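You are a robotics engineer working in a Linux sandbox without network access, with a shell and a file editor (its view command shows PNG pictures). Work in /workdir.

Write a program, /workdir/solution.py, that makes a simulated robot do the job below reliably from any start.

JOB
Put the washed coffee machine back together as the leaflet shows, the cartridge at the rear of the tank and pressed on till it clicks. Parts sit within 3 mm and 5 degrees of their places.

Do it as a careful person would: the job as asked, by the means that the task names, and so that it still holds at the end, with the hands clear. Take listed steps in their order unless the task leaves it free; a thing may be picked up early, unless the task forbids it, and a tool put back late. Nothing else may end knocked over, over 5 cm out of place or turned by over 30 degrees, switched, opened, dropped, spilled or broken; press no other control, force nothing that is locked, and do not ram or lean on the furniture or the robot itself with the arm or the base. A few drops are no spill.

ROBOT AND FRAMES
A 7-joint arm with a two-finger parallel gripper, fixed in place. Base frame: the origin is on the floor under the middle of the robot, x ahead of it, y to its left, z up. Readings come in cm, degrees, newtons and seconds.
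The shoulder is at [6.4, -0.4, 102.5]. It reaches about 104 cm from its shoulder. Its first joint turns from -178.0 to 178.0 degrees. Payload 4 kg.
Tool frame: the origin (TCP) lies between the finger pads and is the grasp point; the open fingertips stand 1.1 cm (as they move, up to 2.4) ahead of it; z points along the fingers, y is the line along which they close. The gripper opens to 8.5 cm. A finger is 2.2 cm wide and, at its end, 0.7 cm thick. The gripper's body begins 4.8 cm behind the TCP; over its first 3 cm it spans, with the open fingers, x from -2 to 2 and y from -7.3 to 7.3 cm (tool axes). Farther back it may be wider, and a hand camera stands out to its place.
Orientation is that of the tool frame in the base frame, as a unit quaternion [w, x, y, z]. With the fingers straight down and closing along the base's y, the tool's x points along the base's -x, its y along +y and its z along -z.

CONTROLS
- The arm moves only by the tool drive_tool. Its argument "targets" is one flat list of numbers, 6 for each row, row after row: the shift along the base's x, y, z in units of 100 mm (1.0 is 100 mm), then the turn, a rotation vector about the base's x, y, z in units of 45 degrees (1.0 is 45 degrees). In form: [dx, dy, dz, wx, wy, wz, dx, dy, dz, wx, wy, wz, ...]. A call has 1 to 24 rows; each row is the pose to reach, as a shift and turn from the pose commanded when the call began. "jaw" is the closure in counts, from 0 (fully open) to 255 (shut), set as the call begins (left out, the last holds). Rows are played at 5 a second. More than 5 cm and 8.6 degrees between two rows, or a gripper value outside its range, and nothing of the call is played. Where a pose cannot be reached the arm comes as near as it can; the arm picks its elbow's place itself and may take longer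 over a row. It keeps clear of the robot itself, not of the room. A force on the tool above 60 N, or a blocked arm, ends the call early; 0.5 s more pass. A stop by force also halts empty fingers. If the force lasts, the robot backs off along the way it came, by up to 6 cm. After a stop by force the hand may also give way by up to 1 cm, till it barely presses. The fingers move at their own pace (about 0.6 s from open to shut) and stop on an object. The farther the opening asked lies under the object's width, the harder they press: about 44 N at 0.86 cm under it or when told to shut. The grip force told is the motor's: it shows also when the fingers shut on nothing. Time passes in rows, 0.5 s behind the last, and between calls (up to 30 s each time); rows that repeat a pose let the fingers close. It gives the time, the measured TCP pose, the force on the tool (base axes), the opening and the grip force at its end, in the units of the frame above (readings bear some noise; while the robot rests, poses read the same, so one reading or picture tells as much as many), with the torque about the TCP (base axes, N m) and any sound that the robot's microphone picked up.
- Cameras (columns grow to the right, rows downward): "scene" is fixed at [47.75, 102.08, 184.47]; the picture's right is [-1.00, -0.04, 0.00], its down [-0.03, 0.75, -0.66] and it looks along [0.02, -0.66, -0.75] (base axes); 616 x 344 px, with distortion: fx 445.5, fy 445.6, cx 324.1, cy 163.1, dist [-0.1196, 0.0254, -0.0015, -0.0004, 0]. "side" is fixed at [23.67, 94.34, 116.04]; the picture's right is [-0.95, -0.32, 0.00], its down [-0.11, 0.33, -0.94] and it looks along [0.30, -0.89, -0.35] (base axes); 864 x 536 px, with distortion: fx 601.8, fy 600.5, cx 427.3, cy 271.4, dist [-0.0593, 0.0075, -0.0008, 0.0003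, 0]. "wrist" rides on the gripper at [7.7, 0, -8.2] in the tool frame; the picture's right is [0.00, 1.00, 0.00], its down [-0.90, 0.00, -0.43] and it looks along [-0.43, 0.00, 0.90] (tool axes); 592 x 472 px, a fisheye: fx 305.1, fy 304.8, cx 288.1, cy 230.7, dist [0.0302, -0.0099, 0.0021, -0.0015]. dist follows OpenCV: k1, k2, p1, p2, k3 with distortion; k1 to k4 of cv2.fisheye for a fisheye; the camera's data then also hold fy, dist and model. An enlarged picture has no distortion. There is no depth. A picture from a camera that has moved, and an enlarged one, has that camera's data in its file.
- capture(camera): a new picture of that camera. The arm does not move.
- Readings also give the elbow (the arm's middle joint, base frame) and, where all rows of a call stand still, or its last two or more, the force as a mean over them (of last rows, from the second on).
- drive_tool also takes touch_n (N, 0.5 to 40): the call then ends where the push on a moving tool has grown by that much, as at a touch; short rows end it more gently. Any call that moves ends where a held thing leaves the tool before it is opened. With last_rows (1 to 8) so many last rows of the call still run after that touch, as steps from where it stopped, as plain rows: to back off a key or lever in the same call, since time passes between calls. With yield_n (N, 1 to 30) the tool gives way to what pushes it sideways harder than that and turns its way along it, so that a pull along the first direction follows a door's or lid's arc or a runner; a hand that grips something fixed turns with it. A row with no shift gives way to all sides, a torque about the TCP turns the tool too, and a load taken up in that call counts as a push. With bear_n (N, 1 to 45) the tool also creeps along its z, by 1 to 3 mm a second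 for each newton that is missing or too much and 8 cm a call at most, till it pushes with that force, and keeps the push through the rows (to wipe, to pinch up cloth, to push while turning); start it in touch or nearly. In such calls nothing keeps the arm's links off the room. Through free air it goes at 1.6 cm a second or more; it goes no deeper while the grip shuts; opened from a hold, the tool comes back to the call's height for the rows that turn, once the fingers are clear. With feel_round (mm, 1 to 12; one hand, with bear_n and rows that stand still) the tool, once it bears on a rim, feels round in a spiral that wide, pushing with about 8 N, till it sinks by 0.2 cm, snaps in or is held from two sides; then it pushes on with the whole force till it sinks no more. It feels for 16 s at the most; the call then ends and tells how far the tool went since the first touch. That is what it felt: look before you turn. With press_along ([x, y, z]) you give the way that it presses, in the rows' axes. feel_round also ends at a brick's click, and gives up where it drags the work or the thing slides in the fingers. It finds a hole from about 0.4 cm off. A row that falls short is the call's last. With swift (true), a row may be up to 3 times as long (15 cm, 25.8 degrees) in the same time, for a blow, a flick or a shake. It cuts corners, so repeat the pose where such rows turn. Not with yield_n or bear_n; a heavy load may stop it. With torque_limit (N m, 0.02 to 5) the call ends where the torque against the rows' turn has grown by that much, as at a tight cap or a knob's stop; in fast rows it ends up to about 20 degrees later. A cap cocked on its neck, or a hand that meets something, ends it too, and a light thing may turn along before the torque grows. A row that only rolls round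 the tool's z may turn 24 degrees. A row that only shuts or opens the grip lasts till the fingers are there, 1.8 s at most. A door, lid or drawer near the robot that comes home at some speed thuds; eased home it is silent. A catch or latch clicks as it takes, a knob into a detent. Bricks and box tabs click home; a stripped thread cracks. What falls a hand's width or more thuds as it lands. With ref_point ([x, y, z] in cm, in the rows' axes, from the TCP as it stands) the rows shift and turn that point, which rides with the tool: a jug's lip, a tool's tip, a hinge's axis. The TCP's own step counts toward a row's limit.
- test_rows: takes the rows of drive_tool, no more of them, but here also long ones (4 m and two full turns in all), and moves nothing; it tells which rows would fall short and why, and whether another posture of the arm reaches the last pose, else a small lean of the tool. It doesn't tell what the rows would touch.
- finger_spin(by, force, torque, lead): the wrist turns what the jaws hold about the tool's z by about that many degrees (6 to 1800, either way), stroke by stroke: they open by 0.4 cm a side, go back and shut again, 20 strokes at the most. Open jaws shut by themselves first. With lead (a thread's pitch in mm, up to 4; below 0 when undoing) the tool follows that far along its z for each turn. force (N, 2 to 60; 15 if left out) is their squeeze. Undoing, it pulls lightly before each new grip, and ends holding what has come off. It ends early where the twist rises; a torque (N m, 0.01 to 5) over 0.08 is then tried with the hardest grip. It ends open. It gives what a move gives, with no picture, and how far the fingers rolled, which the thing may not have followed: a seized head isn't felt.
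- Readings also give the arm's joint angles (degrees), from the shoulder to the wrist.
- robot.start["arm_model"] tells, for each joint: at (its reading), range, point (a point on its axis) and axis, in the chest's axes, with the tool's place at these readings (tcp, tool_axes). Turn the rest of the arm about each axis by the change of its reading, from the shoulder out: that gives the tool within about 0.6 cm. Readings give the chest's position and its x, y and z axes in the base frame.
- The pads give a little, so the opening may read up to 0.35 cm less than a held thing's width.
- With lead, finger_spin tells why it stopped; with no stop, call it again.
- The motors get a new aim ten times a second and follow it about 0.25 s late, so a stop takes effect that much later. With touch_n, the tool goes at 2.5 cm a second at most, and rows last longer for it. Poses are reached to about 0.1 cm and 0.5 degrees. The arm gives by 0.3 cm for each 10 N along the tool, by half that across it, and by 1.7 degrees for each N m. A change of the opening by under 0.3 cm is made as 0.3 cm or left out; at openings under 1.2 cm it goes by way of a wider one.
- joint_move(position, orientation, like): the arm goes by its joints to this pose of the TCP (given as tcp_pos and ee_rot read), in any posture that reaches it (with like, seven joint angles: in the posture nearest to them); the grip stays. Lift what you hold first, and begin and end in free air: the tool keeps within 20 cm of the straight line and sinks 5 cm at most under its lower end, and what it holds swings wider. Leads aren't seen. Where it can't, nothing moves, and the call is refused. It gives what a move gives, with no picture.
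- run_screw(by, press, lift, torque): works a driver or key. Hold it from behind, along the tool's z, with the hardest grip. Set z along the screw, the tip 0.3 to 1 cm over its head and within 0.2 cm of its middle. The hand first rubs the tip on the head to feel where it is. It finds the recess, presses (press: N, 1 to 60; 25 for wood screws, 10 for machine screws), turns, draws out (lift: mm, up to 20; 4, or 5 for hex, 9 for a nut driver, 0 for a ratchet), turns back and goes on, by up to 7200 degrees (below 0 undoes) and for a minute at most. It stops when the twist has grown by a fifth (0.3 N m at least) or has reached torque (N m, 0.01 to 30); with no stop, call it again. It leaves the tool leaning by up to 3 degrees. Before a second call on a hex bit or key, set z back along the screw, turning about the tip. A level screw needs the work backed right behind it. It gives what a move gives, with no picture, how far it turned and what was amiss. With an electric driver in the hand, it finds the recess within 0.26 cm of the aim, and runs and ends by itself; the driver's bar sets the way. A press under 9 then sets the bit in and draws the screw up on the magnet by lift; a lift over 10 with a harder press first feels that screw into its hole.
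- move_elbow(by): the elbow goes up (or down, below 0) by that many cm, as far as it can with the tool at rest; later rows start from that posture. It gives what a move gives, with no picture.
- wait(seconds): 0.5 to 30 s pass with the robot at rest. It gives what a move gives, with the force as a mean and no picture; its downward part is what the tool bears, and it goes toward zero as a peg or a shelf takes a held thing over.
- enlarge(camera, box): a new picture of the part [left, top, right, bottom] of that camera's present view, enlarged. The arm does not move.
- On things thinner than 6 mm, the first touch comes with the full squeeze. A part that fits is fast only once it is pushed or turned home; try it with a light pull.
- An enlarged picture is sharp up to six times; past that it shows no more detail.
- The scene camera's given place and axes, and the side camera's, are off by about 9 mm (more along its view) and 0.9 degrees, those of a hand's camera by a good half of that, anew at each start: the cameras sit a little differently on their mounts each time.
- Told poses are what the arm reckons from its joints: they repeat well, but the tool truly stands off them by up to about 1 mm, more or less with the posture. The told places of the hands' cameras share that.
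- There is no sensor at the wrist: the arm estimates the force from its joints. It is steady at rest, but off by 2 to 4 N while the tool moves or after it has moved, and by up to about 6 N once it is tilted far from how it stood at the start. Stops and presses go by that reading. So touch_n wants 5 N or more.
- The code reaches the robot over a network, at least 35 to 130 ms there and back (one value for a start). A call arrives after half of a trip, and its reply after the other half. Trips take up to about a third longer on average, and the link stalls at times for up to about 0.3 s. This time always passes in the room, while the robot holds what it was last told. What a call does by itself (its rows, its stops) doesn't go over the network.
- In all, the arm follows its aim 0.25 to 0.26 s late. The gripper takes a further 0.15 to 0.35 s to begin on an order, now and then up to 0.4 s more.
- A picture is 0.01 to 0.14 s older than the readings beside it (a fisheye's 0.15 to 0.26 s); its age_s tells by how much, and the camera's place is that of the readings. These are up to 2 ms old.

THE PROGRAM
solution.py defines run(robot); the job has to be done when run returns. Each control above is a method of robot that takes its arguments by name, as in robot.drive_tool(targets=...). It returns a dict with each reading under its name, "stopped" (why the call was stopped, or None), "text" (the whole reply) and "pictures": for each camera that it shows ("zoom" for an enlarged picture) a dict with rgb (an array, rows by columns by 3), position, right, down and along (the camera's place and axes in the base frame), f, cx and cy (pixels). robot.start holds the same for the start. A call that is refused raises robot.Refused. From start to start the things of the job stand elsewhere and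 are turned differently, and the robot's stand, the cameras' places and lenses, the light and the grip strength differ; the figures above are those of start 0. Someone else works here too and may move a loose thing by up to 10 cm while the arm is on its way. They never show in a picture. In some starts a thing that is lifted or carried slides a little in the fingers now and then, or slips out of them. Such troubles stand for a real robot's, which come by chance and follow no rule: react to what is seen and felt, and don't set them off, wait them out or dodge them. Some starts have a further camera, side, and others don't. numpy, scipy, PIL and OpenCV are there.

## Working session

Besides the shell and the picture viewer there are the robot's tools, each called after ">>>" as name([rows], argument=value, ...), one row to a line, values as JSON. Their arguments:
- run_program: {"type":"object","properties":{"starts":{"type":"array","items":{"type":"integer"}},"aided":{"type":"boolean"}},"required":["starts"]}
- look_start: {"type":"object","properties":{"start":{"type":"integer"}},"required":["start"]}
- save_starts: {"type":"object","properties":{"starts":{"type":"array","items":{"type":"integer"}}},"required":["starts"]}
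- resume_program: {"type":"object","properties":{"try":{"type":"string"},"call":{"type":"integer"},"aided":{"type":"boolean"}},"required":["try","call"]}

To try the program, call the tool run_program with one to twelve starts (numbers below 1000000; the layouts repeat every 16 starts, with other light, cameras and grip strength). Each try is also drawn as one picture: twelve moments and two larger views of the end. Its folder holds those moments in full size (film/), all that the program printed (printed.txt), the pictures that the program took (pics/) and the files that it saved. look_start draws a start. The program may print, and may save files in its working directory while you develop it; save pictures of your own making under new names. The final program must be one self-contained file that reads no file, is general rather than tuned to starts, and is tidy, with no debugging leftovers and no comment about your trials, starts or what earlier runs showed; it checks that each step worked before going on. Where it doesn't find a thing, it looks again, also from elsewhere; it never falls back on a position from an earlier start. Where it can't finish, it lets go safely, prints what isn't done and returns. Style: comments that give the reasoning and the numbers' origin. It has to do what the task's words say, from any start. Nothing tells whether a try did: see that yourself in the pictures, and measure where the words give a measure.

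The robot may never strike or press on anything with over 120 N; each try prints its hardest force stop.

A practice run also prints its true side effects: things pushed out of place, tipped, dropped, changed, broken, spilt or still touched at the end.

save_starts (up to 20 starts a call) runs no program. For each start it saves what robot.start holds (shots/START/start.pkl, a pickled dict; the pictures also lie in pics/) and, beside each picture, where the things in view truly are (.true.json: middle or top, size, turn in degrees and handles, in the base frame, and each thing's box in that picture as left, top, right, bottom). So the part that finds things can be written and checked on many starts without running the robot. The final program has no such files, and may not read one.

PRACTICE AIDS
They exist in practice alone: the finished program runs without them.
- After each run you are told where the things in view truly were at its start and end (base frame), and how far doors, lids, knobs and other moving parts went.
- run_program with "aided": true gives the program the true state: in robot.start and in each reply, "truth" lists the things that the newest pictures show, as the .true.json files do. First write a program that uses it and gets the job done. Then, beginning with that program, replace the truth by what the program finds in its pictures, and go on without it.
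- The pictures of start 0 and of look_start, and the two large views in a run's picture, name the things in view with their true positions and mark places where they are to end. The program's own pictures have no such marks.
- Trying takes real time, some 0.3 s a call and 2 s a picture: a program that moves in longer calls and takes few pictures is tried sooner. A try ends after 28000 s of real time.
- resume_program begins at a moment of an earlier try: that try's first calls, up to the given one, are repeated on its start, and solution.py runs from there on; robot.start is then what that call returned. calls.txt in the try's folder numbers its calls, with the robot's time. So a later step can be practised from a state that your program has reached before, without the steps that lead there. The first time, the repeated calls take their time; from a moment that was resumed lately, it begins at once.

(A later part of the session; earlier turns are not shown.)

```bash
cd /workdir; cat src/g_look.py
```

```text
from f_plan import *


# ----------------------------------------------------------------------------------------
# Looking about.
# ----------------------------------------------------------------------------------------
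# A thing that is there shows its colour on half its surface or more.
COLOURED = 0.4
# A push that has grown by this much (N) on the way down means that something is in the way.
BUMP = 12.0


def upright(model, pose):
    """A level frame under a body's middle, to turn it about."""
    return shift(*apply(pose, model.middle)[:2], apply(pose, model.points)[:, 2].min())


def offset(model, a, b, turns=1):
    """How far apart two poses of a model are: its middle (cm) and its turn (degrees)."""
    angle = np.linalg.norm(rotvec(a @ inv(b))) if turns else angle_between(a[:3, 2], b[:3, 2])
    return np.linalg.norm(apply(a, model.middle) - apply(b, model.middle)), angle


class Lookout:
    """Carries the hand about, and keeps the scene true to what the wrist camera shows."""

    def __init__(self, robot):
        self.arm = Arm(robot)
        self.scene = Scene(find_table(robot.start['pictures']))
        self.camera = Camera(robot, self.arm.pose, self.scene.table)
        # The part in the hand, the tool's pose in its frame, and the width it is held by.
        self.held, self.grip, self.width = None, None, None
        # Things that have to be looked for, each with the point where it was last.
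        self.lost = {}
        # For each part, its poses in the frames of the holders that it may have slipped into.
        self.holders = {name: {} for name in PARTS}
        # For each thing, the poses where it seemed to be till a closer look.
        self.mirages = {name: [] for name in PARTS}
        # The parts whose ends have yet to be told apart, and whether the hand has met something.
        self.untold, self.bumped = set(), False

    # ------------------------------------------------------------------ getting about
    def balls(self, opening=None):
        balls = hand_balls(round(opening or self.arm.opening, 1))
        if self.held:
            points = apply(inv(self.grip), PARTS[self.held].model.surface(200)[0])
            balls = np.concatenate([balls, np.column_stack([points, np.full(len(points), 0.1)])])
        return balls

    def in_hand(self):
        return [(PARTS[self.held].model, self.arm.pose @ inv(self.grip))] if self.held else []

    def feel_held(self):
        """Notices by the fingers' opening that the part has slipped out."""
        if self.held and self.arm.opening < max(self.width - 0.6, 0.08):
            (model, pose), name = self.in_hand()[0], self.held
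            self.held, self.lost[name] = None, apply(pose, model.middle)
            raise Trouble(f'the {name} has slipped out of the fingers')

    @property
    def least(self):
        """How high the hand passes over the bare table. A part is carried low, so that it doesn't
        fall far if it slips. Else the hand stays over the loose parts (12 cm), and till the leaflet
        is found over that too (26 cm)."""
        return self.scene.height + (29 if 'leaflet' not in self.scene.poses else 3 if self.held and not self.lost else 13)

    def travel(self, goal, opening=None, watch=()):
        """Goes up, over and, by feel, down to a pose. Before it goes down it sets the fingers and
        checks that the things in `watch` are still in their places."""
        arm, may_rise = self.arm, True
        hands = [self.balls(width) for width in (np.linspace(arm.opening, opening, 4) if opening else [None])]
        # The arm picks its elbow's place as it rises, so the swing is worked out again up there.
        for legs_left in range(8, -1, -1):
            way = route(arm, self.scene, goal, hands, self.least, may_rise and legs_left, self.held, legs_left > 3)
            if way is None:
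                self.scene.failed.append(goal)
                arm.glide(shift(0, 0, 2) @ arm.pose if self.held else arm.pose @ shift(0, 0, -2), touch_n=BUMP)
                raise Trouble('there is no free way for the arm')
            up, angles, down = way
            if len(up) > 1:
                may_rise = arm.play(paced(up))
            else:
                may_rise = arm.swing(angles, arm.forward(angles[-1:])[0] if down is None else down[0])
            self.feel_held()
            if arm.stopped or not (may_rise or len(up) > 1):
                raise self.bump(goal, f'the arm was stopped on its way: {arm.stopped or "out of reach"}')
            if len(up) == 1 and down is not None:
                break
        if opening:
            arm.open_to(opening)
            if arm.opening > opening + 0.4:
                arm.open_to(arm.opening + 1)
                raise self.bump(goal, 'there is something between the fingers')
        if watch:
            self.confirm(watch)
        if not arm.play([*paced(down), goal] if len(down) > 1 else [goal], touch_n=BUMP):
            self.feel_held()
            arm.glide(shift(0, 0, 2) @ arm.pose)
            raise self.bump(goal, 'the hand met something on its way down')
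        self.feel_held()

    def bump(self, goal, message):
        """The trouble of a hand that didn't get to its goal. Things near it are then in doubt."""
        self.scene.failed.append(goal)
        self.bumped = True
        for name, pose in self.scene.poses.items():
            if name not in self.scene.bases and np.linalg.norm((pose - self.arm.pose)[:2, 3]) < 25:
                self.lose(name)
        return Trouble(message)

    def view(self, middle, radius):
        return self.camera.view(self.arm.pose, self.arm.opening, middle, radius)

    def look_from(self, target, distance, radius, cost):
        """A view of a target from the best place at that distance; `cost` rates poses and lines of sight."""
        opening = None if self.held else FULL_OPENING
        for distance in distance + np.arange(0, 25, 6):
            poses, strain, sights = viewpoints(self.arm, self.scene, self.camera, target, distance, self.balls(opening))
            low = self.scene.too_low(placed(poses, self.balls(opening)), self.least)
            if len(poses):
                best = np.argmin(strain + cost(poses, sights) + low)
                self.travel(poses[best], opening if self.arm.opening < 8 else None)
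                return self.view(target, radius)
        raise Trouble('there is no place to look from')

    def look_down(self, target, distance, radius):
        return self.look_from(target, distance, radius, lambda poses, sights: angle_between(sights, -Z) / 20)

    def look_round(self, target, distance, radius, count, earlier=(), apart=40):
        """The earlier views and so many more, from sides that far apart (degrees) and with the hand turned differently."""
        views = list(earlier)

        def sameness(poses, sights):
            cost = angle_between(sights, -Z) / 40
            if views:
                sides = np.min([angle_between(sights, target - view.pose[:3, 3]) for view in views], 0)
                turns = np.min([angle_between(poses[:, :3, 1], view.tool[:3, 1]) for view in views], 0)
                cost = cost - 2.5 * (np.minimum(sides / apart, 1) + np.minimum(turns / 70, 1))
            return cost

        for _ in range(count):
            views.append(self.look_from(target, distance, radius, sameness))
        return views

    def sweep(self, depth=-9):
        """Five views along the table, that far behind its middle line, and one towards its back."""
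        table = self.scene.table
        start = np.sign(apply(inv(table), self.arm.pose[:3, 3])[0] or 1)
        shots = [((start * x, depth, 0), 54, 28, -Z) for x in (44, 22, 0, -22, -44)] + [((5, 15, 8), 62, 45, (0, 0.6, -0.8))]
        return [self.look_from(apply(table, target), distance, radius, lambda poses, sights: (
            angle_between(sights, table[:3, :3] @ way) / 12 + angle_between(poses[:, :3, 1], table[:3, 0]) / 40))
            for target, distance, radius, way in shots]

    # ------------------------------------------------------------------ finding things
    def guess(self, name, pose=None, loose=1.0):
        """A thing, with what is in it, as it may have moved on the table or in its holder."""
        scene, model = self.scene, PARTS[name].model
        known = scene.poses.get(name, pose)
        pose = known if pose is None else pose
        bodies = [(model, pose)] + [(body, pose @ inv(known) @ place) for body, place in scene.bodies(scene.group(name)[1:])]
        if scene.bases.get(name) == 'block':
            return Guess(bodies, [0.2, 0.2, 0.02, 4, 4, 20 * bool(PARTS[name].turns)], shift(apply(pose, 1.4 * Z)))
        if name in scene.bases:
            return Guess(bodies, [0.3, 0.3, 0.3, 3, 3, 5 * bool(PARTS[name].turns)], upright(model, pose))
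        spin = min(8, 50 / model.reach) * loose
        if name in scene.perched:
            return Guess(bodies, [0.6 * loose] * 3 + [spin] * 3, pose @ shift(model.middle))
        if name == 'scoop' and 'block' in scene.poses and PARTS['block'].model.distance(
                apply(inv(scene.poses['block']) @ pose, model.points)).min() < 0.3:
            # Its bowl may lie on the block's foot, 0.4 cm up, with the tip of its handle on the table.
            return Guess(bodies, [loose, loose, 0, 3, 3, spin], shift(pose[:3, 3]))
        return Guess(bodies, [loose, loose, 0, 0, 0, spin], upright(model, pose))

    def others(self, name):
        """The bodies that may hide a thing."""
        groups = [part for thing in (name, *self.lost) for part in self.scene.group(thing)]
        return self.scene.bodies(without=groups) + self.in_hand()

    def proof(self, views, guess, others):
        """How much speaks for a fitted guess: 0 unless a view has most of it, and its edges and
        colour are there; else the more, the more of its edges are."""
        model, pose = guess.bodies[0]
        points = apply(pose, model.surface(60)[0])
        if (guess.support < SURE or max(view.shows(points).mean() for view in views) < 0.6
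                or colour_support(views, guess.bodies[0], others + guess.bodies[1:]) < COLOURED):
            return 0
        return (guess.support - SEEN) * np.sqrt(guess.count)

    def find(self, name, views, around, radius, rests):
        """Searches the views for a thing, and enters it in the scene if it is there. It is taken to be
        on the table in one of these rests or, if none are given, to lie anyhow on other things."""
        scene, part, others = self.scene, PARTS[name], self.others(name)
        model, tried, most, best = part.model, [], 0, None
        scene.perched = scene.perched - {name} if rests else scene.perched | {name}

        def among(pose, poses):
            return any(np.less(offset(model, pose, other, part.turns), (1.2, 15)).all() for other in poses)

        for rough in (search(views, part, rests, around, radius, scene.table) if rests
                      else search_anyhow(views, part, around, radius, others, scene.height)):
            points = apply(rough, model.surface(60)[0])
            if among(rough, tried) or any(
                    np.mean(body.distance(apply(inv(place), points)) < 0) > 0.2 for body, place in others):
                continue
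            # The block's ends differ only by what stands in it.
            for pose in rough @ (part.likenesses() if scene.group(name)[1:] else np.eye(4)[None]):
                guess = self.guess(name, pose)
                # A fit that is half way there is given more steps.
                for _ in range(3):
                    before = guess.support
                    fit(views, [guess], others, max(0.9, model.reach / 18))
                    if not max(0.33, before + 0.03) < guess.support < 0.7:
                        break
                proof = self.proof(views, guess, others)
                if proof > most and not among(guess.pose, self.mirages[name]):
                    most, best = proof, guess.pose
            tried += [rough, guess.pose]
            if len(tried) >= (8 if most else 24) * (1 if rests else 3):
                break
        if most:
            scene.move(name, best @ inv(scene.poses.setdefault(name, best)))
            self.lost.pop(name, None)
            if part.mark:
                self.untold.add(name)
        return bool(most)

    def find_again(self, name, views, around, radius, rests):
        """Finds a lost thing. In one view a small part can be mistaken for the edges of others, so
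        unless it is just where it was, it has to be found in two closer views from other sides too."""
        scene, part = self.scene, PARTS[name]
        before = scene.poses.get(name)
        for view in views:
            view.known, view.maps = self.others(name), {}
        for _ in range(3):
            if not self.find(name, views, around, radius, rests):
                break
            pose = scene.poses[name]
            if name not in ORDER or (before is not None and np.less(offset(part.model, before, pose, part.turns), (0.4, 6)).all()):
                return True
            self.lost[name] = middle = apply(pose, part.model.middle)
            close = self.look_round(middle, 24 + part.model.reach, 4 + part.model.reach, 2, views[:1], 35 if rests else 18)[1:]
            if self.find(name, close, middle, 0, rests):
                return True
            self.mirages[name].append(scene.remove(name))
        return False

    def find_in_holder(self, name, views):
        """Checks whether a part is in a place that it was taken from or was being put into."""
        scene = self.scene
        for base, place in self.holders[name].items():
            scene.poses[name], scene.bases[name] = scene.poses[base] @ place, base
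            others = self.others(name)
            guess = refine(views, self.guess(name), others, 0.5)
            if self.proof(views, guess, others):
                scene.poses[name] = guess.pose
                del self.lost[name]
                return True
            scene.remove(name)
        return False

    def tell_ends(self, name):
        """Looks at the mark of a part whose ends are much alike, and turns its pose round if need be:
        the tank's white spigot is lighter than its floor, the outlet's nozzle redder than its socket.
        Where the mark can't be seen, as in a tank on its side, the ends stay untold."""
        model, pose = self.scene.bodies([name])[0]
        channel, clear = {'white': (0, 0.15), 'red': (1, 0.1)}[PARTS[name].mark]
        points, face = model.surface(4000)
        marked = np.flatnonzero(model.colours[face] == PARTS[name].mark)
        points, face = points[marked], face[marked]
        flip = shift(model.middle) @ turn(Z, 180) @ shift(-model.middle)
        middle, distance, eyes = apply(pose, model.middle), 28, []

        def visible(eye, pose):
            local = apply(inv(pose), eye)
            seen = (model.normals[face] @ unit(local - points.mean(0)) > 0.2) & ~model.hides(local, points)
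            for body, place in self.others(name):
                seen &= ~body.hides(apply(inv(place), eye), apply(inv(place) @ pose, points))
            return seen

        def hidden(poses, sights):
            ways, index = np.unique(np.round(sights, 2), axis=0, return_inverse=True)
            counts = np.array([min(visible(middle - distance * way, pose @ end).sum() for end in (np.eye(4), flip))
                               for way in ways])
            again = sum(angle_between(sights, middle - eye) < 15 for eye in eyes)
            return 6 * (1 - counts / max(counts.max(), 1))[index] + 3 * again

        for _ in range(3):
            view = self.look_from(middle, distance, model.reach + 2, hidden)
            eyes.append(view.pose[:3, 3])
            self.refit(name, [view])
            tones_seen = []
            for end in (self.scene.poses[name], self.scene.poses[name] @ flip):
                spots = apply(end, points[visible(eyes[-1], end)])
                spots = spots[view.shows(spots)]
                tones_seen.append(sample(view.tone, view.pixels(spots)[None])[0, :, channel].mean() if len(spots) else np.nan)
            if abs(tones_seen[0] - tones_seen[1]) > clear:
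                self.scene.poses[name] = self.scene.poses[name] @ (flip if tones_seen[0] < tones_seen[1] else np.eye(4))
                self.untold.remove(name)
                return

    def refit(self, name, views, spread=0.6):
        """Corrects a thing's pose by these views; tells how far it was off (cm)."""
        guess, before = refine(views, self.guess(name, loose=0.5), self.others(name), spread), self.scene.poses[name]
        if guess.support < SEEN:
            self.lose(name)
            raise Trouble(f'the {name} is not where it was')
        self.scene.move(name, guess.motion)
        far, angle = offset(PARTS[name].model, before, guess.pose, PARTS[name].turns)
        return far + np.radians(angle) * PARTS[name].model.reach

    def lose(self, name):
        """Marks a thing as lost, and for a part in a holder that one too."""
        scene = self.scene
        for thing in filter(None, (scene.bases.get(name), name)):
            self.lost[thing] = apply(scene.poses[thing], PARTS[thing].model.middle)

    def confirm(self, names):
        """Checks, from where the hand is, those of these things that it has well in view."""
        for name in dict.fromkeys(self.scene.bases.get(name, name) for name in names):
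            model, pose = self.scene.bodies([name])[0]
            middle = apply(pose, model.middle)
            local = apply(inv(self.arm.pose @ self.camera.on_tool), middle)
            if angle_between(local, Z) < 40 and self.refit(name, [self.view(middle, model.reach + 3)], 0.8) > 1.2:
                raise Trouble(f'the {name} has been moved')

    def survey(self):
        """Finds all the things, and with them how the camera sits on its mount."""
        scene, middle = self.scene, self.scene.table[:3, 3]
        scene.poses, scene.bases, self.lost = {}, {}, {}
        views = self.sweep()
        for name in ('leaflet', 'machine'):
            if not self.find(name, views, middle, 70, PARTS[name].rests[:1]):
                self.lost[name] = middle
        self.find_lost()
        close = self.calibrate()
        # The pipe and the tube dry in the block, and are looked for as one with it.
        scene.poses.update(block=np.eye(4), pipe=BLOCK_HOLES['pipe'], tube=BLOCK_HOLES['tube'])
        scene.bases.update(pipe='block', tube='block')
        for name in ['block'] + [name for name in ORDER if name not in scene.bases]:
            if not self.find(name, views, middle, 70, PARTS[name].rests[:1]):
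                self.lost[name] = middle
        # All the things together, seen from near and far, give the mount more exactly still.
        names = [name for name in scene.poses if name not in (*scene.bases, *self.lost)]
        guesses = [self.guess(name, loose=0.5) for name in names]
        fit(views + close, guesses, [], 0.25, calibrate=True)
        for name, guess in zip(names, guesses):
            scene.move(name, guess.motion)
        scene.table[2, 3] = scene.poses['machine'][2, 3]
        edges = Guess([(TABLE_TOP, scene.table)], [2, 2, 0, 0, 0, 2], scene.table)
        fit(views, [edges], scene.bodies(), 2.0)
        if edges.support > SEEN:
            scene.table[:] = edges.pose

    def calibrate(self):
        """Fits the camera's mount to five views of the machine, and returns these."""
        scene = self.scene
        for _ in range(3):
            views = self.look_round(apply(scene.poses['machine'], 8 * Z), 36, 17, 5)
            guess = Guess(scene.bodies(['machine']), [1, 1, 0, 0, 0, 3], scene.poses['machine'])
            fit(views, [guess], [], 0.8, calibrate=True)
            # Had it been moved in between, no one pose would suit nearly all of its edges.
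            if guess.support > 0.7:
                scene.table[2, 3] = guess.pose[2, 3]
                scene.poses['machine'] = guess.pose
                return views
            self.camera.mount = np.eye(4)
            self.lost['machine'] = guess.pose[:3, 3]
            self.find_lost()
        raise Trouble("the machine's pictures don't agree with each other")

    def look_for(self, name, around):
        """Looks for a thing on the table round its last place, from above and from two sides; then on
        top of what stands there; then all over the table and the machine. Tells whether it is found."""
        scene, part, reach = self.scene, PARTS[name], PARTS[name].model.reach

        def on_things(place, apart):
            middle = place + 12 * Z
            return name in ORDER and self.find_again(name, self.look_round(middle, 38, 17, 3, apart=apart), middle, 15, [])

        def on_table(depth):
            return self.find_again(name, self.sweep(depth), scene.table[:3, 3], 70, part.rests)

        views = [self.look_down(around, 38 + reach, 16 + reach)]
        if self.find_in_holder(name, views) or self.find_again(name, views, around, 14, part.rests):
            return True
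        views = self.look_round(around, 44, 26, 2, views)
        # Only steep views show the inside of the tank, only slanted ones what lies under the basket.
        return (self.find_in_holder(name, views) or self.find_again(name, views, around, 24, part.rests)
                or on_things(around, 20) or on_table(-14)
                or on_things(scene.poses.get('machine', scene.table)[:3, 3], 45) or on_table(6))

    def find_lost(self):
        scene = self.scene
        while self.lost:
            name, around = next(iter(self.lost.items()))
            if name in scene.bases:
                around, base = scene.poses[name][:3, 3], scene.bases[name]
                self.holders[name][base] = inv(scene.poses[base]) @ scene.remove(name)
            self.mirages[name] = []
            if not self.look_for(name, np.r_[around[:2], scene.height]):
                del self.lost[name]
                scene.remove(name)
                if name != 'leaflet':
                    raise Missing(f'the {name} is nowhere to be seen')
```

```bash
cd /workdir; cat src/h_job.py
```

```text
from g_look import *


# ----------------------------------------------------------------------------------------
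# The job.
# ----------------------------------------------------------------------------------------
# The force reading is off by up to 4 N in motion, so a touch counts from this much (N) on.
TOUCH = 7.0
# Steps of a quarter centimetre (cm a row): the arm runs on by one and a quarter after a touch, 10 N.
CREEP = 0.25
# A part waits this far (cm) over the rim of its seat while the camera lines it up.
HOVER = 1.2
# The job allows 0.3 cm and 5 degrees; this leaves room for the camera's error.
WITHIN = (0.21, 3.7)


class Job(Lookout):
    def __init__(self, robot):
        super().__init__(robot)
        self.surveyed = self.reviewed = self.clicked = False
        # For each part in the machine that has been checked: whether it sits well.
        self.checked = {}
        # How often each part has missed its seat, and how often it has been set right there.
        self.misses, self.mends = dict.fromkeys(ORDER, 0), dict.fromkeys(ORDER, 0)

    # ------------------------------------------------------------------ seats
    def in_machine(self, name):
        return self.scene.bases.get(name) == 'machine'

    def seat(self, name):
        """Where a part is to go: its place in the machine, moved as its carrier stands off its own."""
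        poses, part = self.scene.poses, PARTS[name]
        pose = poses['machine'] @ part.seat
        if not self.in_machine(part.carrier):
            return pose
        carrier = PARTS[part.carrier]
        entry = apply(part.seat, part.rim * Z)
        origin = apply(poses[part.carrier] @ inv(carrier.seat), entry) if carrier.turns else apply(
            poses[part.carrier], (0, 0, entry[2] - carrier.seat[2, 3]))
        towards = poses[part.carrier if carrier.turns else 'machine'][:3, 0]
        if name == 'outlet arm':
            towards = apply(poses['basket lid'], 3.7 * Z) - origin
        return shift(*origin[:2], pose[2, 3]) @ turn(Z, heading(towards))

    def target(self, name):
        """Where a part is to end: if it has the room, half way from its carrier's middle to its own
        place in the machine, so that the two parts' errors don't add up."""
        return line(self.seat(name), self.scene.poses['machine'] @ PARTS[name].seat, 3)[int(PARTS[name].loose)]

    def station_pose(self, name, station):
        if station.base == 'block':
            return self.scene.poses['block'] @ inv(station.planner.block) @ station.pose
        return self.seat(name) if station.base else station.pose

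    def settle(self, name, views):
        """Measures where a seated part stands, within the play that its seat leaves it."""
        part = PARTS[name]
        seat = self.scene.poses['machine'] @ self.holders[name]['machine']
        far, lean, spin = part.play
        guess = refine(views, Guess([(part.model, seat)], [far, far, 0, lean, lean, spin * bool(part.turns)], seat),
                       self.others(name), 0.3)
        moved = inv(seat) @ guess.pose
        if guess.support > SURE and np.all(np.abs(np.r_[moved[:3, 3], rotvec(moved)]) < 2 * guess.give + 0.1):
            self.scene.poses[name] = guess.pose
            return guess.support
        return 0

    # ------------------------------------------------------------------ the part in the hand
    def refit_held(self, view):
        """Corrects how the part sits in the hand. The pads centre it between them; it can only
        slide along them and swing about the line along which they close. The camera sees a slide
        towards itself poorly, so the part is taken to have stayed unless it clearly hasn't."""
        (model, pose), pads = self.in_hand()[0], self.arm.pose @ shift(0, 0, fingertip(self.arm.opening) - 0.6)
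        others = self.scene.bodies()
        best = Guess([(model, pose)], [0.03, 0.03, 0.03, 0.3, 0.5, 0.4], pads)
        fit([view], [best], others, 0.1)
        for drop, swing in itertools.product((0, 0.6), (0, -8, 8, -18, 18)):
            start = shift(0, 0, -drop) @ pads @ turn(Y, swing) @ inv(pads) @ pose
            guess = Guess([(model, start)], [0.2, 0.04, 0.2, 1, 3, 1.5], pads)
            fit([view], [guess], others, 0.35)
            if guess.support > best.support + 0.04:
                best = guess
            if best.support > 0.65:
                break
        if best.support > 0.35:
            self.grip = inv(best.pose) @ self.arm.pose
        return best.support

    # ------------------------------------------------------------------ taking
    def grasp(self, name):
        """Shuts the fingers on a part; returns the station that it is at."""
        arm, scene, model = self.arm, self.scene, PARTS[name].model
        station, pose, tool, width, grip = Planner(arm, scene, name).next_step(self.seat(name), name not in self.untold)
        aim = inv(scene.poses[name]) @ tool
        try:
            self.travel(tool @ shift(0, 0, -station.approach), opened(width, station.gap), [name, 'machine'])
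        except Trouble:
            scene.failed.append(tool)
            raise
        # It is looked at twice more on the way in, as it may be moved at any time.
        for back in (2.5, 0):
            middle = apply(scene.poses[name], model.middle)
            if self.refit(name, [self.view(middle, model.reach + 1.5)], 0.5) > 1.0:
                raise Trouble(f'the {name} has been moved')
            goal = scene.poses[name] @ aim
            beside = goal @ shift(0, 0, (inv(goal) @ arm.pose)[2, 3])
            rows = [*paced(line(arm.pose, beside, 2), 0.4), *paced(line(beside, goal @ shift(0, 0, -back), 2), 0.45)]
            arm.play(rows + rows[-1:], touch_n=TOUCH)
            short = -(inv(goal) @ arm.pose)[2, 3] - back
            if short > 0.3:
                arm.glide(goal @ shift(0, 0, -station.approach))
                raise self.bump(tool, f'the fingers met something {short:.1f} cm short of the {name}')
        arm.open_to(max(width - 1.2, 0))
        if not -0.45 < arm.opening - width < 0.35 or arm.opening < 0.08:
            felt = arm.opening
            self.let_go(width, station)
            self.lose(name)
            scene.failed.append(tool)
            raise Trouble(f'the fingers shut to {felt:.1f} cm on the {name}, not to {width:.1f}')
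        # The pads centre the part between them, but along them it stays where it was seen.
        miss = inv(goal) @ arm.pose
        self.grip, self.width = grip @ shift(miss[:3, 3] * [1, 0, 1]) @ turn(Y, rotvec(miss)[1]), arm.opening
        return station

    def take(self, name):
        arm, scene, model = self.arm, self.scene, PARTS[name].model
        if name in self.untold:
            self.tell_ends(name)
        station = self.grasp(name)
        if station.base == 'block':
            self.holders[name]['block'] = inv(scene.poses['block']) @ scene.poses[name]
        self.held, start, perched = name, arm.pose, name in scene.perched
        scene.remove(name)
        # The heaviest part weighs a few newtons; a pull far over that means that it is caught.
        arm.glide(shift(0, 0, station.depth + HOVER) @ start, 1.0, **({'touch_n': 20} if station.base or perched else {}))
        self.feel_held()
        if arm.stopped:
            arm.glide(start, 0.5, touch_n=BUMP)
            self.lost[name] = apply(self.in_hand()[0][1], model.middle)
            self.let_go(self.width, station)
            raise self.bump(start, f'the {name} is caught')
        self.refit_held(self.view(apply(self.in_hand()[0][1], model.middle), model.reach + 1))

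    def let_go(self, width, station):
        """Opens the fingers and draws them back along their length."""
        self.arm.open_to(opened(width, station.gap) + 0.1)
        self.held = None
        self.arm.glide(self.arm.pose @ shift(0, 0, -station.approach), 1.0)

    # ------------------------------------------------------------------ putting
    def put(self, name, to_seat):
        """Brings the held part to its seat, or to the next place on its way there."""
        arm, scene, width = self.arm, self.scene, self.width
        station, pose, tool, _, _ = Planner(arm, scene, name, (self.grip, width)).next_step(self.seat(name), to_seat)
        fall = (pose - station.pose)[2, 3]
        likeness, roll = inv(station.pose) @ shift(0, 0, -fall) @ pose, inv(pose @ self.grip) @ tool

        def tool_at(height):
            return shift(0, 0, height) @ self.station_pose(name, station) @ likeness @ self.grip @ roll

        hover = station.depth + HOVER
        if station.base:
            self.holders[name][station.base] = inv(scene.poses[station.base]) @ station.pose @ likeness
        try:
            self.travel(tool_at(hover), watch=[station.base or 'machine'])
        except Trouble:
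            scene.failed.append(tool)
            raise
        for _ in range(3):
            self.line_up(name, station)
            miss = inv(tool_at(hover)) @ arm.pose
            far, angle = np.linalg.norm(miss[:3, 3]), np.linalg.norm(rotvec(miss))
            if far > 2 or angle > 12:
                raise Trouble(f'the {name} is {far:.1f} cm and {angle:.0f} degrees off its line')
            arm.glide(tool_at(hover), 0.5)
            if far < 0.3 and angle < 1.5:
                break
        clicks, pressed_on = arm.clicks, name == 'cartridge' and station.base == 'machine'
        left = self.lower(name, station, tool_at, fall)
        if left or (pressed_on and not self.press(clicks)):
            self.misses[name] += 1
            arm.glide(tool_at(hover), 1.0, touch_n=20)
            message = f'the {name} stops {left:.1f} cm short' if left else "the cartridge doesn't click"
            raise Trouble(message) if station.base else self.bump(tool, message)
        self.held, scene.poses[name] = None, self.station_pose(name, station) @ likeness
        if station.base:
            self.holders[name][station.base] = inv(scene.poses[station.base]) @ scene.poses[name]
            scene.bases[name] = station.base
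        if pressed_on:
            self.straighten()
        self.let_go(width, station)
        if station.tilts:
            self.lose(name)
        elif station.base != 'machine':
            model, pose = scene.bodies([name])[0]
            self.refit(name, [self.view(apply(pose, model.middle), model.reach + 2)])

    def line_up(self, name, station):
        """Measures the part in the hand and what it is to go into, in one picture."""
        model, pose = self.in_hand()[0]
        entry = apply(self.station_pose(name, station), station.depth * Z)
        view = self.view((entry + apply(pose, model.middle)) / 2, max(model.reach + 2, 7))
        if self.refit_held(view) < 0.35 and station.base:
            self.misses[name] += 1
            raise Trouble(f"the {name} isn't seen where it was in the hand")
        if station.base:
            self.refit(station.base, [view], 0.35)
        if station.base == 'machine':
            for guide in (PARTS[name].carrier, {'tank lid': 'pipe', 'outlet arm': 'basket lid'}.get(name)):
                if self.in_machine(guide):
                    self.settle(guide, [view])

    def sink(self, name, station, tool_at, fall, aside):
        """Lowers the part till it touches, that far aside of its line."""
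        arm, seating, lead = self.arm, station.base == 'machine', np.zeros(3)
        if name == 'tank lid' and seating:
            # The pipe may lean by half a centimetre; the lid's hole fetches it and sets it upright.
            lead[:2] = (apply(self.scene.poses['pipe'], 11.7 * Z) - self.seat(name)[:3, 3])[:2]
        near = fall + min(PARTS[name].rim / 2, 0.5)
        way = [shift(aside + lead * np.clip((height - 1.0) / 0.8, 0, 1)) @ tool_at(height)
               for height in np.r_[np.arange((arm.pose - tool_at(0))[2, 3], near, -CREEP), near]]
        if arm.play(way, touch_n=TOUCH):
            # The last millimetres go slowly, and only as far past the seat as its height may be wrong:
            # a firm push would shake the parts under this one out of place.
            end = shift(aside) @ tool_at(fall or (-0.2 if seating else -0.5))
            end = self.target(name) @ inv(self.seat(name)) @ end if seating else end
            arm.play([*line(way[-1], end, 8), end], touch_n=TOUCH)

    def lower(self, name, station, tool_at, fall):
        """Lowers the part by feel, and seeks the way in where it stops on a rim. Returns how far
        short it stays, 0 if it is home."""
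        arm, seating = self.arm, station.base == 'machine'
        # Home and stuck are told apart a good half of the way up the rim; the cartridge has its last 0.8 cm pressed.
        slack = 0.3 if fall else min(0.6 * PARTS[name].rim, 0.7) if seating else 1.0
        slack += 0.8 * (name == 'cartridge' and seating)
        for attempt in range(9 if fall > 1 else 3 if station.base else 1):
            if not attempt:
                self.sink(name, station, tool_at, fall, np.zeros(3))
            elif fall > 1:
                # Feeling round would take the hand deeper than there is room, so spots on a spiral are tried.
                aside = 0.1 * np.sqrt(attempt) * radial(137.5 * attempt)
                arm.play([shift(0, 0, 0.6) @ arm.pose, shift(aside) @ tool_at(fall + left + 0.6)])
                self.sink(name, station, tool_at, fall, aside)
            else:
                arm.bear(9, feel_round=1 + 3 * attempt)
            self.feel_held()
            left = (arm.pose - tool_at(fall))[2, 3]
            if left < slack:
                return 0
        return left

    def press(self, clicks):
        """Presses the cartridge on, step by step up to the 45 N of the hardest push fit, till it
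        clicks. Half way it feels round, as it may stand on the spigot's edge."""
        arm, top = self.arm, self.arm.pose[2, 3]
        for force in (12, 17, 22, 27, 33, 39, 45):
            # Sinking by twice the spigot's height, the hand can only be sliding down the handle.
            if arm.clicks > clicks or top - arm.pose[2, 3] > 1.7:
                break
            arm.bear(force, **({'feel_round': 4} if force == 33 else {}))
        arm.bear(5)
        self.clicked = arm.clicks > clicks
        return self.clicked

    def straighten(self):
        """The cartridge rocks on its spigot and stays as it is left, so its top is moved over its foot."""
        for _ in range(4):
            self.settle('cartridge', [self.view(apply(self.scene.poses['cartridge'], 7.5 * Z), 3.5)])
            lean = 8.7 * self.scene.poses['cartridge'][:3, 2] * [1, 1, 0]
            if np.linalg.norm(lean) < 0.15:
                break
            self.arm.glide(shift(-lean) @ self.arm.pose, 0.3, touch_n=BUMP)
            self.scene.poses['cartridge'] = self.seat('cartridge')

    # ------------------------------------------------------------------ checking
    def measure(self, name, views):
        """Fits a part in the machine both as seated and as lying anyhow; keeps the better pose.
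        Returns its support and whether it is in its place."""
        part, scene = PARTS[name], self.scene
        support = self.settle(name, views)
        free = refine(views, self.guess(name), self.others(name), 0.5)
        # With more freedom a fit always does a little better, the more so the fewer edges it has.
        if free.support > max(support + 0.05 + 8 / (free.count + 10), SEEN):
            support, scene.poses[name] = free.support, free.pose
        far, angle = min((offset(part.model, scene.poses[name], self.target(name) @ likeness, part.turns)
                          for likeness in part.likenesses()), key=lambda off: off[1])
        # The pipe and the scoop lean in their sockets, which moves their middles by 0.2 cm.
        return support, far < WITHIN[0] + 0.2 * (name in ('pipe', 'scoop')) and angle < WITHIN[1]

    def sits(self, name):
        """Whether a part sits well: by a look from where the hand is or, in doubt, from all round."""
        model, pose = self.scene.bodies([name])[0]
        support, placed_well = self.measure(name, [self.view(apply(pose, model.middle), model.reach + 2)])
        if support < GOOD or not placed_well:
            views = self.look_round(apply(pose, model.middle + model.half * Z), 26, model.reach + 4, 3)
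            self.refit('machine', views)
            support, placed_well = self.measure(name, views)
        if support < SEEN:
            self.lose(name)
            raise Trouble(f'the {name} is not in its seat')
        return placed_well and (name != 'cartridge' or self.clicked)

    def review(self):
        """Looks the machine over from three sides, for parts that have come out of place."""
        views = self.look_round(apply(self.scene.poses['machine'], 13 * Z), 34, 17, 3)
        self.refit('machine', views)
        for name in filter(self.in_machine, ORDER):
            body = self.scene.bodies([name])[0]
            # A part that is mostly covered by now can't be judged again.
            if sum(len(view.edges(body, self.others(name))['points']) for view in views) > 150:
                support, self.checked[name] = self.measure(name, views)
                if support < SEEN:
                    self.lose(name)
        self.bumped = False

    # ------------------------------------------------------------------ the steps
    def step(self):
        """Does the next thing that is to be done; tells whether there was one."""
        if not self.surveyed:
            self.survey()
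            self.surveyed = True
        self.find_lost()
        self.checked = {name: well for name, well in self.checked.items() if self.in_machine(name)}
        name = next((name for name in ORDER if name not in self.checked), None)
        if self.checked and (self.bumped or not (name or self.reviewed)):
            self.review()
            self.reviewed = not name
        elif self.held:
            # After two misses the part is set down and taken again, for a grip that is known exactly.
            again = self.misses[self.held] % 3 == 2
            self.misses[self.held] += again
            self.put(self.held, to_seat=self.held == name and not again and name not in self.untold)
        elif name is None:
            return False
        elif not self.in_machine(name):
            self.take(name)
        elif (well := self.sits(name)) or self.mends[name] >= 2:
            self.checked[name] = well
        else:
            self.mends[name] += 1
            print(f"The {name} doesn't sit well and is set right.")
            if name == 'cartridge' and self.clicked:
                station = self.grasp(name)
                self.straighten()
                self.let_go(self.width, station)
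            else:
                self.take(name)
        return True

    def work(self):
        """Takes step after step. Each part is allowed eight troubles, and thirty steps in all."""
        troubles, steps = collections.Counter(), collections.Counter()
        while True:
            stage = len(self.checked)
            steps[stage] += 1
            if steps[stage] > 30 or troubles[stage] > 8:
                raise Trouble('trying again is of no use')
            try:
                if not self.step():
                    return
            except Missing:
                raise
            except Trouble as trouble:
                print(f'Trying again: {trouble}.')
                troubles[stage] += 1

    def stand_down(self):
        """Sets down what is in the hand and lifts the hand clear."""
        arm = self.arm
        with contextlib.suppress(Trouble):
            if self.held:
                self.put(self.held, to_seat=False)
        with contextlib.suppress(Trouble):
            if self.held:
                # With no better place to be reached, it goes on whatever is under it.
                arm.glide(shift(0, 0, self.scene.height - arm.pose[2, 3]) @ arm.pose, 2 * CREEP, touch_n=TOUCH)
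                arm.open_to(opened(self.width))
            arm.play(paced(arm.rise(arm.pose, 12)), touch_n=BUMP)


def run(robot):
    job = Job(robot)
    try:
        job.work()
    except Trouble as trouble:
        print(f'Stopping: {trouble}.')
        job.stand_down()
    open_steps = [name for name in ORDER if not job.checked.get(name)]
    print(f'Not done: {", ".join(open_steps)}.' if open_steps else 'The coffee machine is together again.')
```

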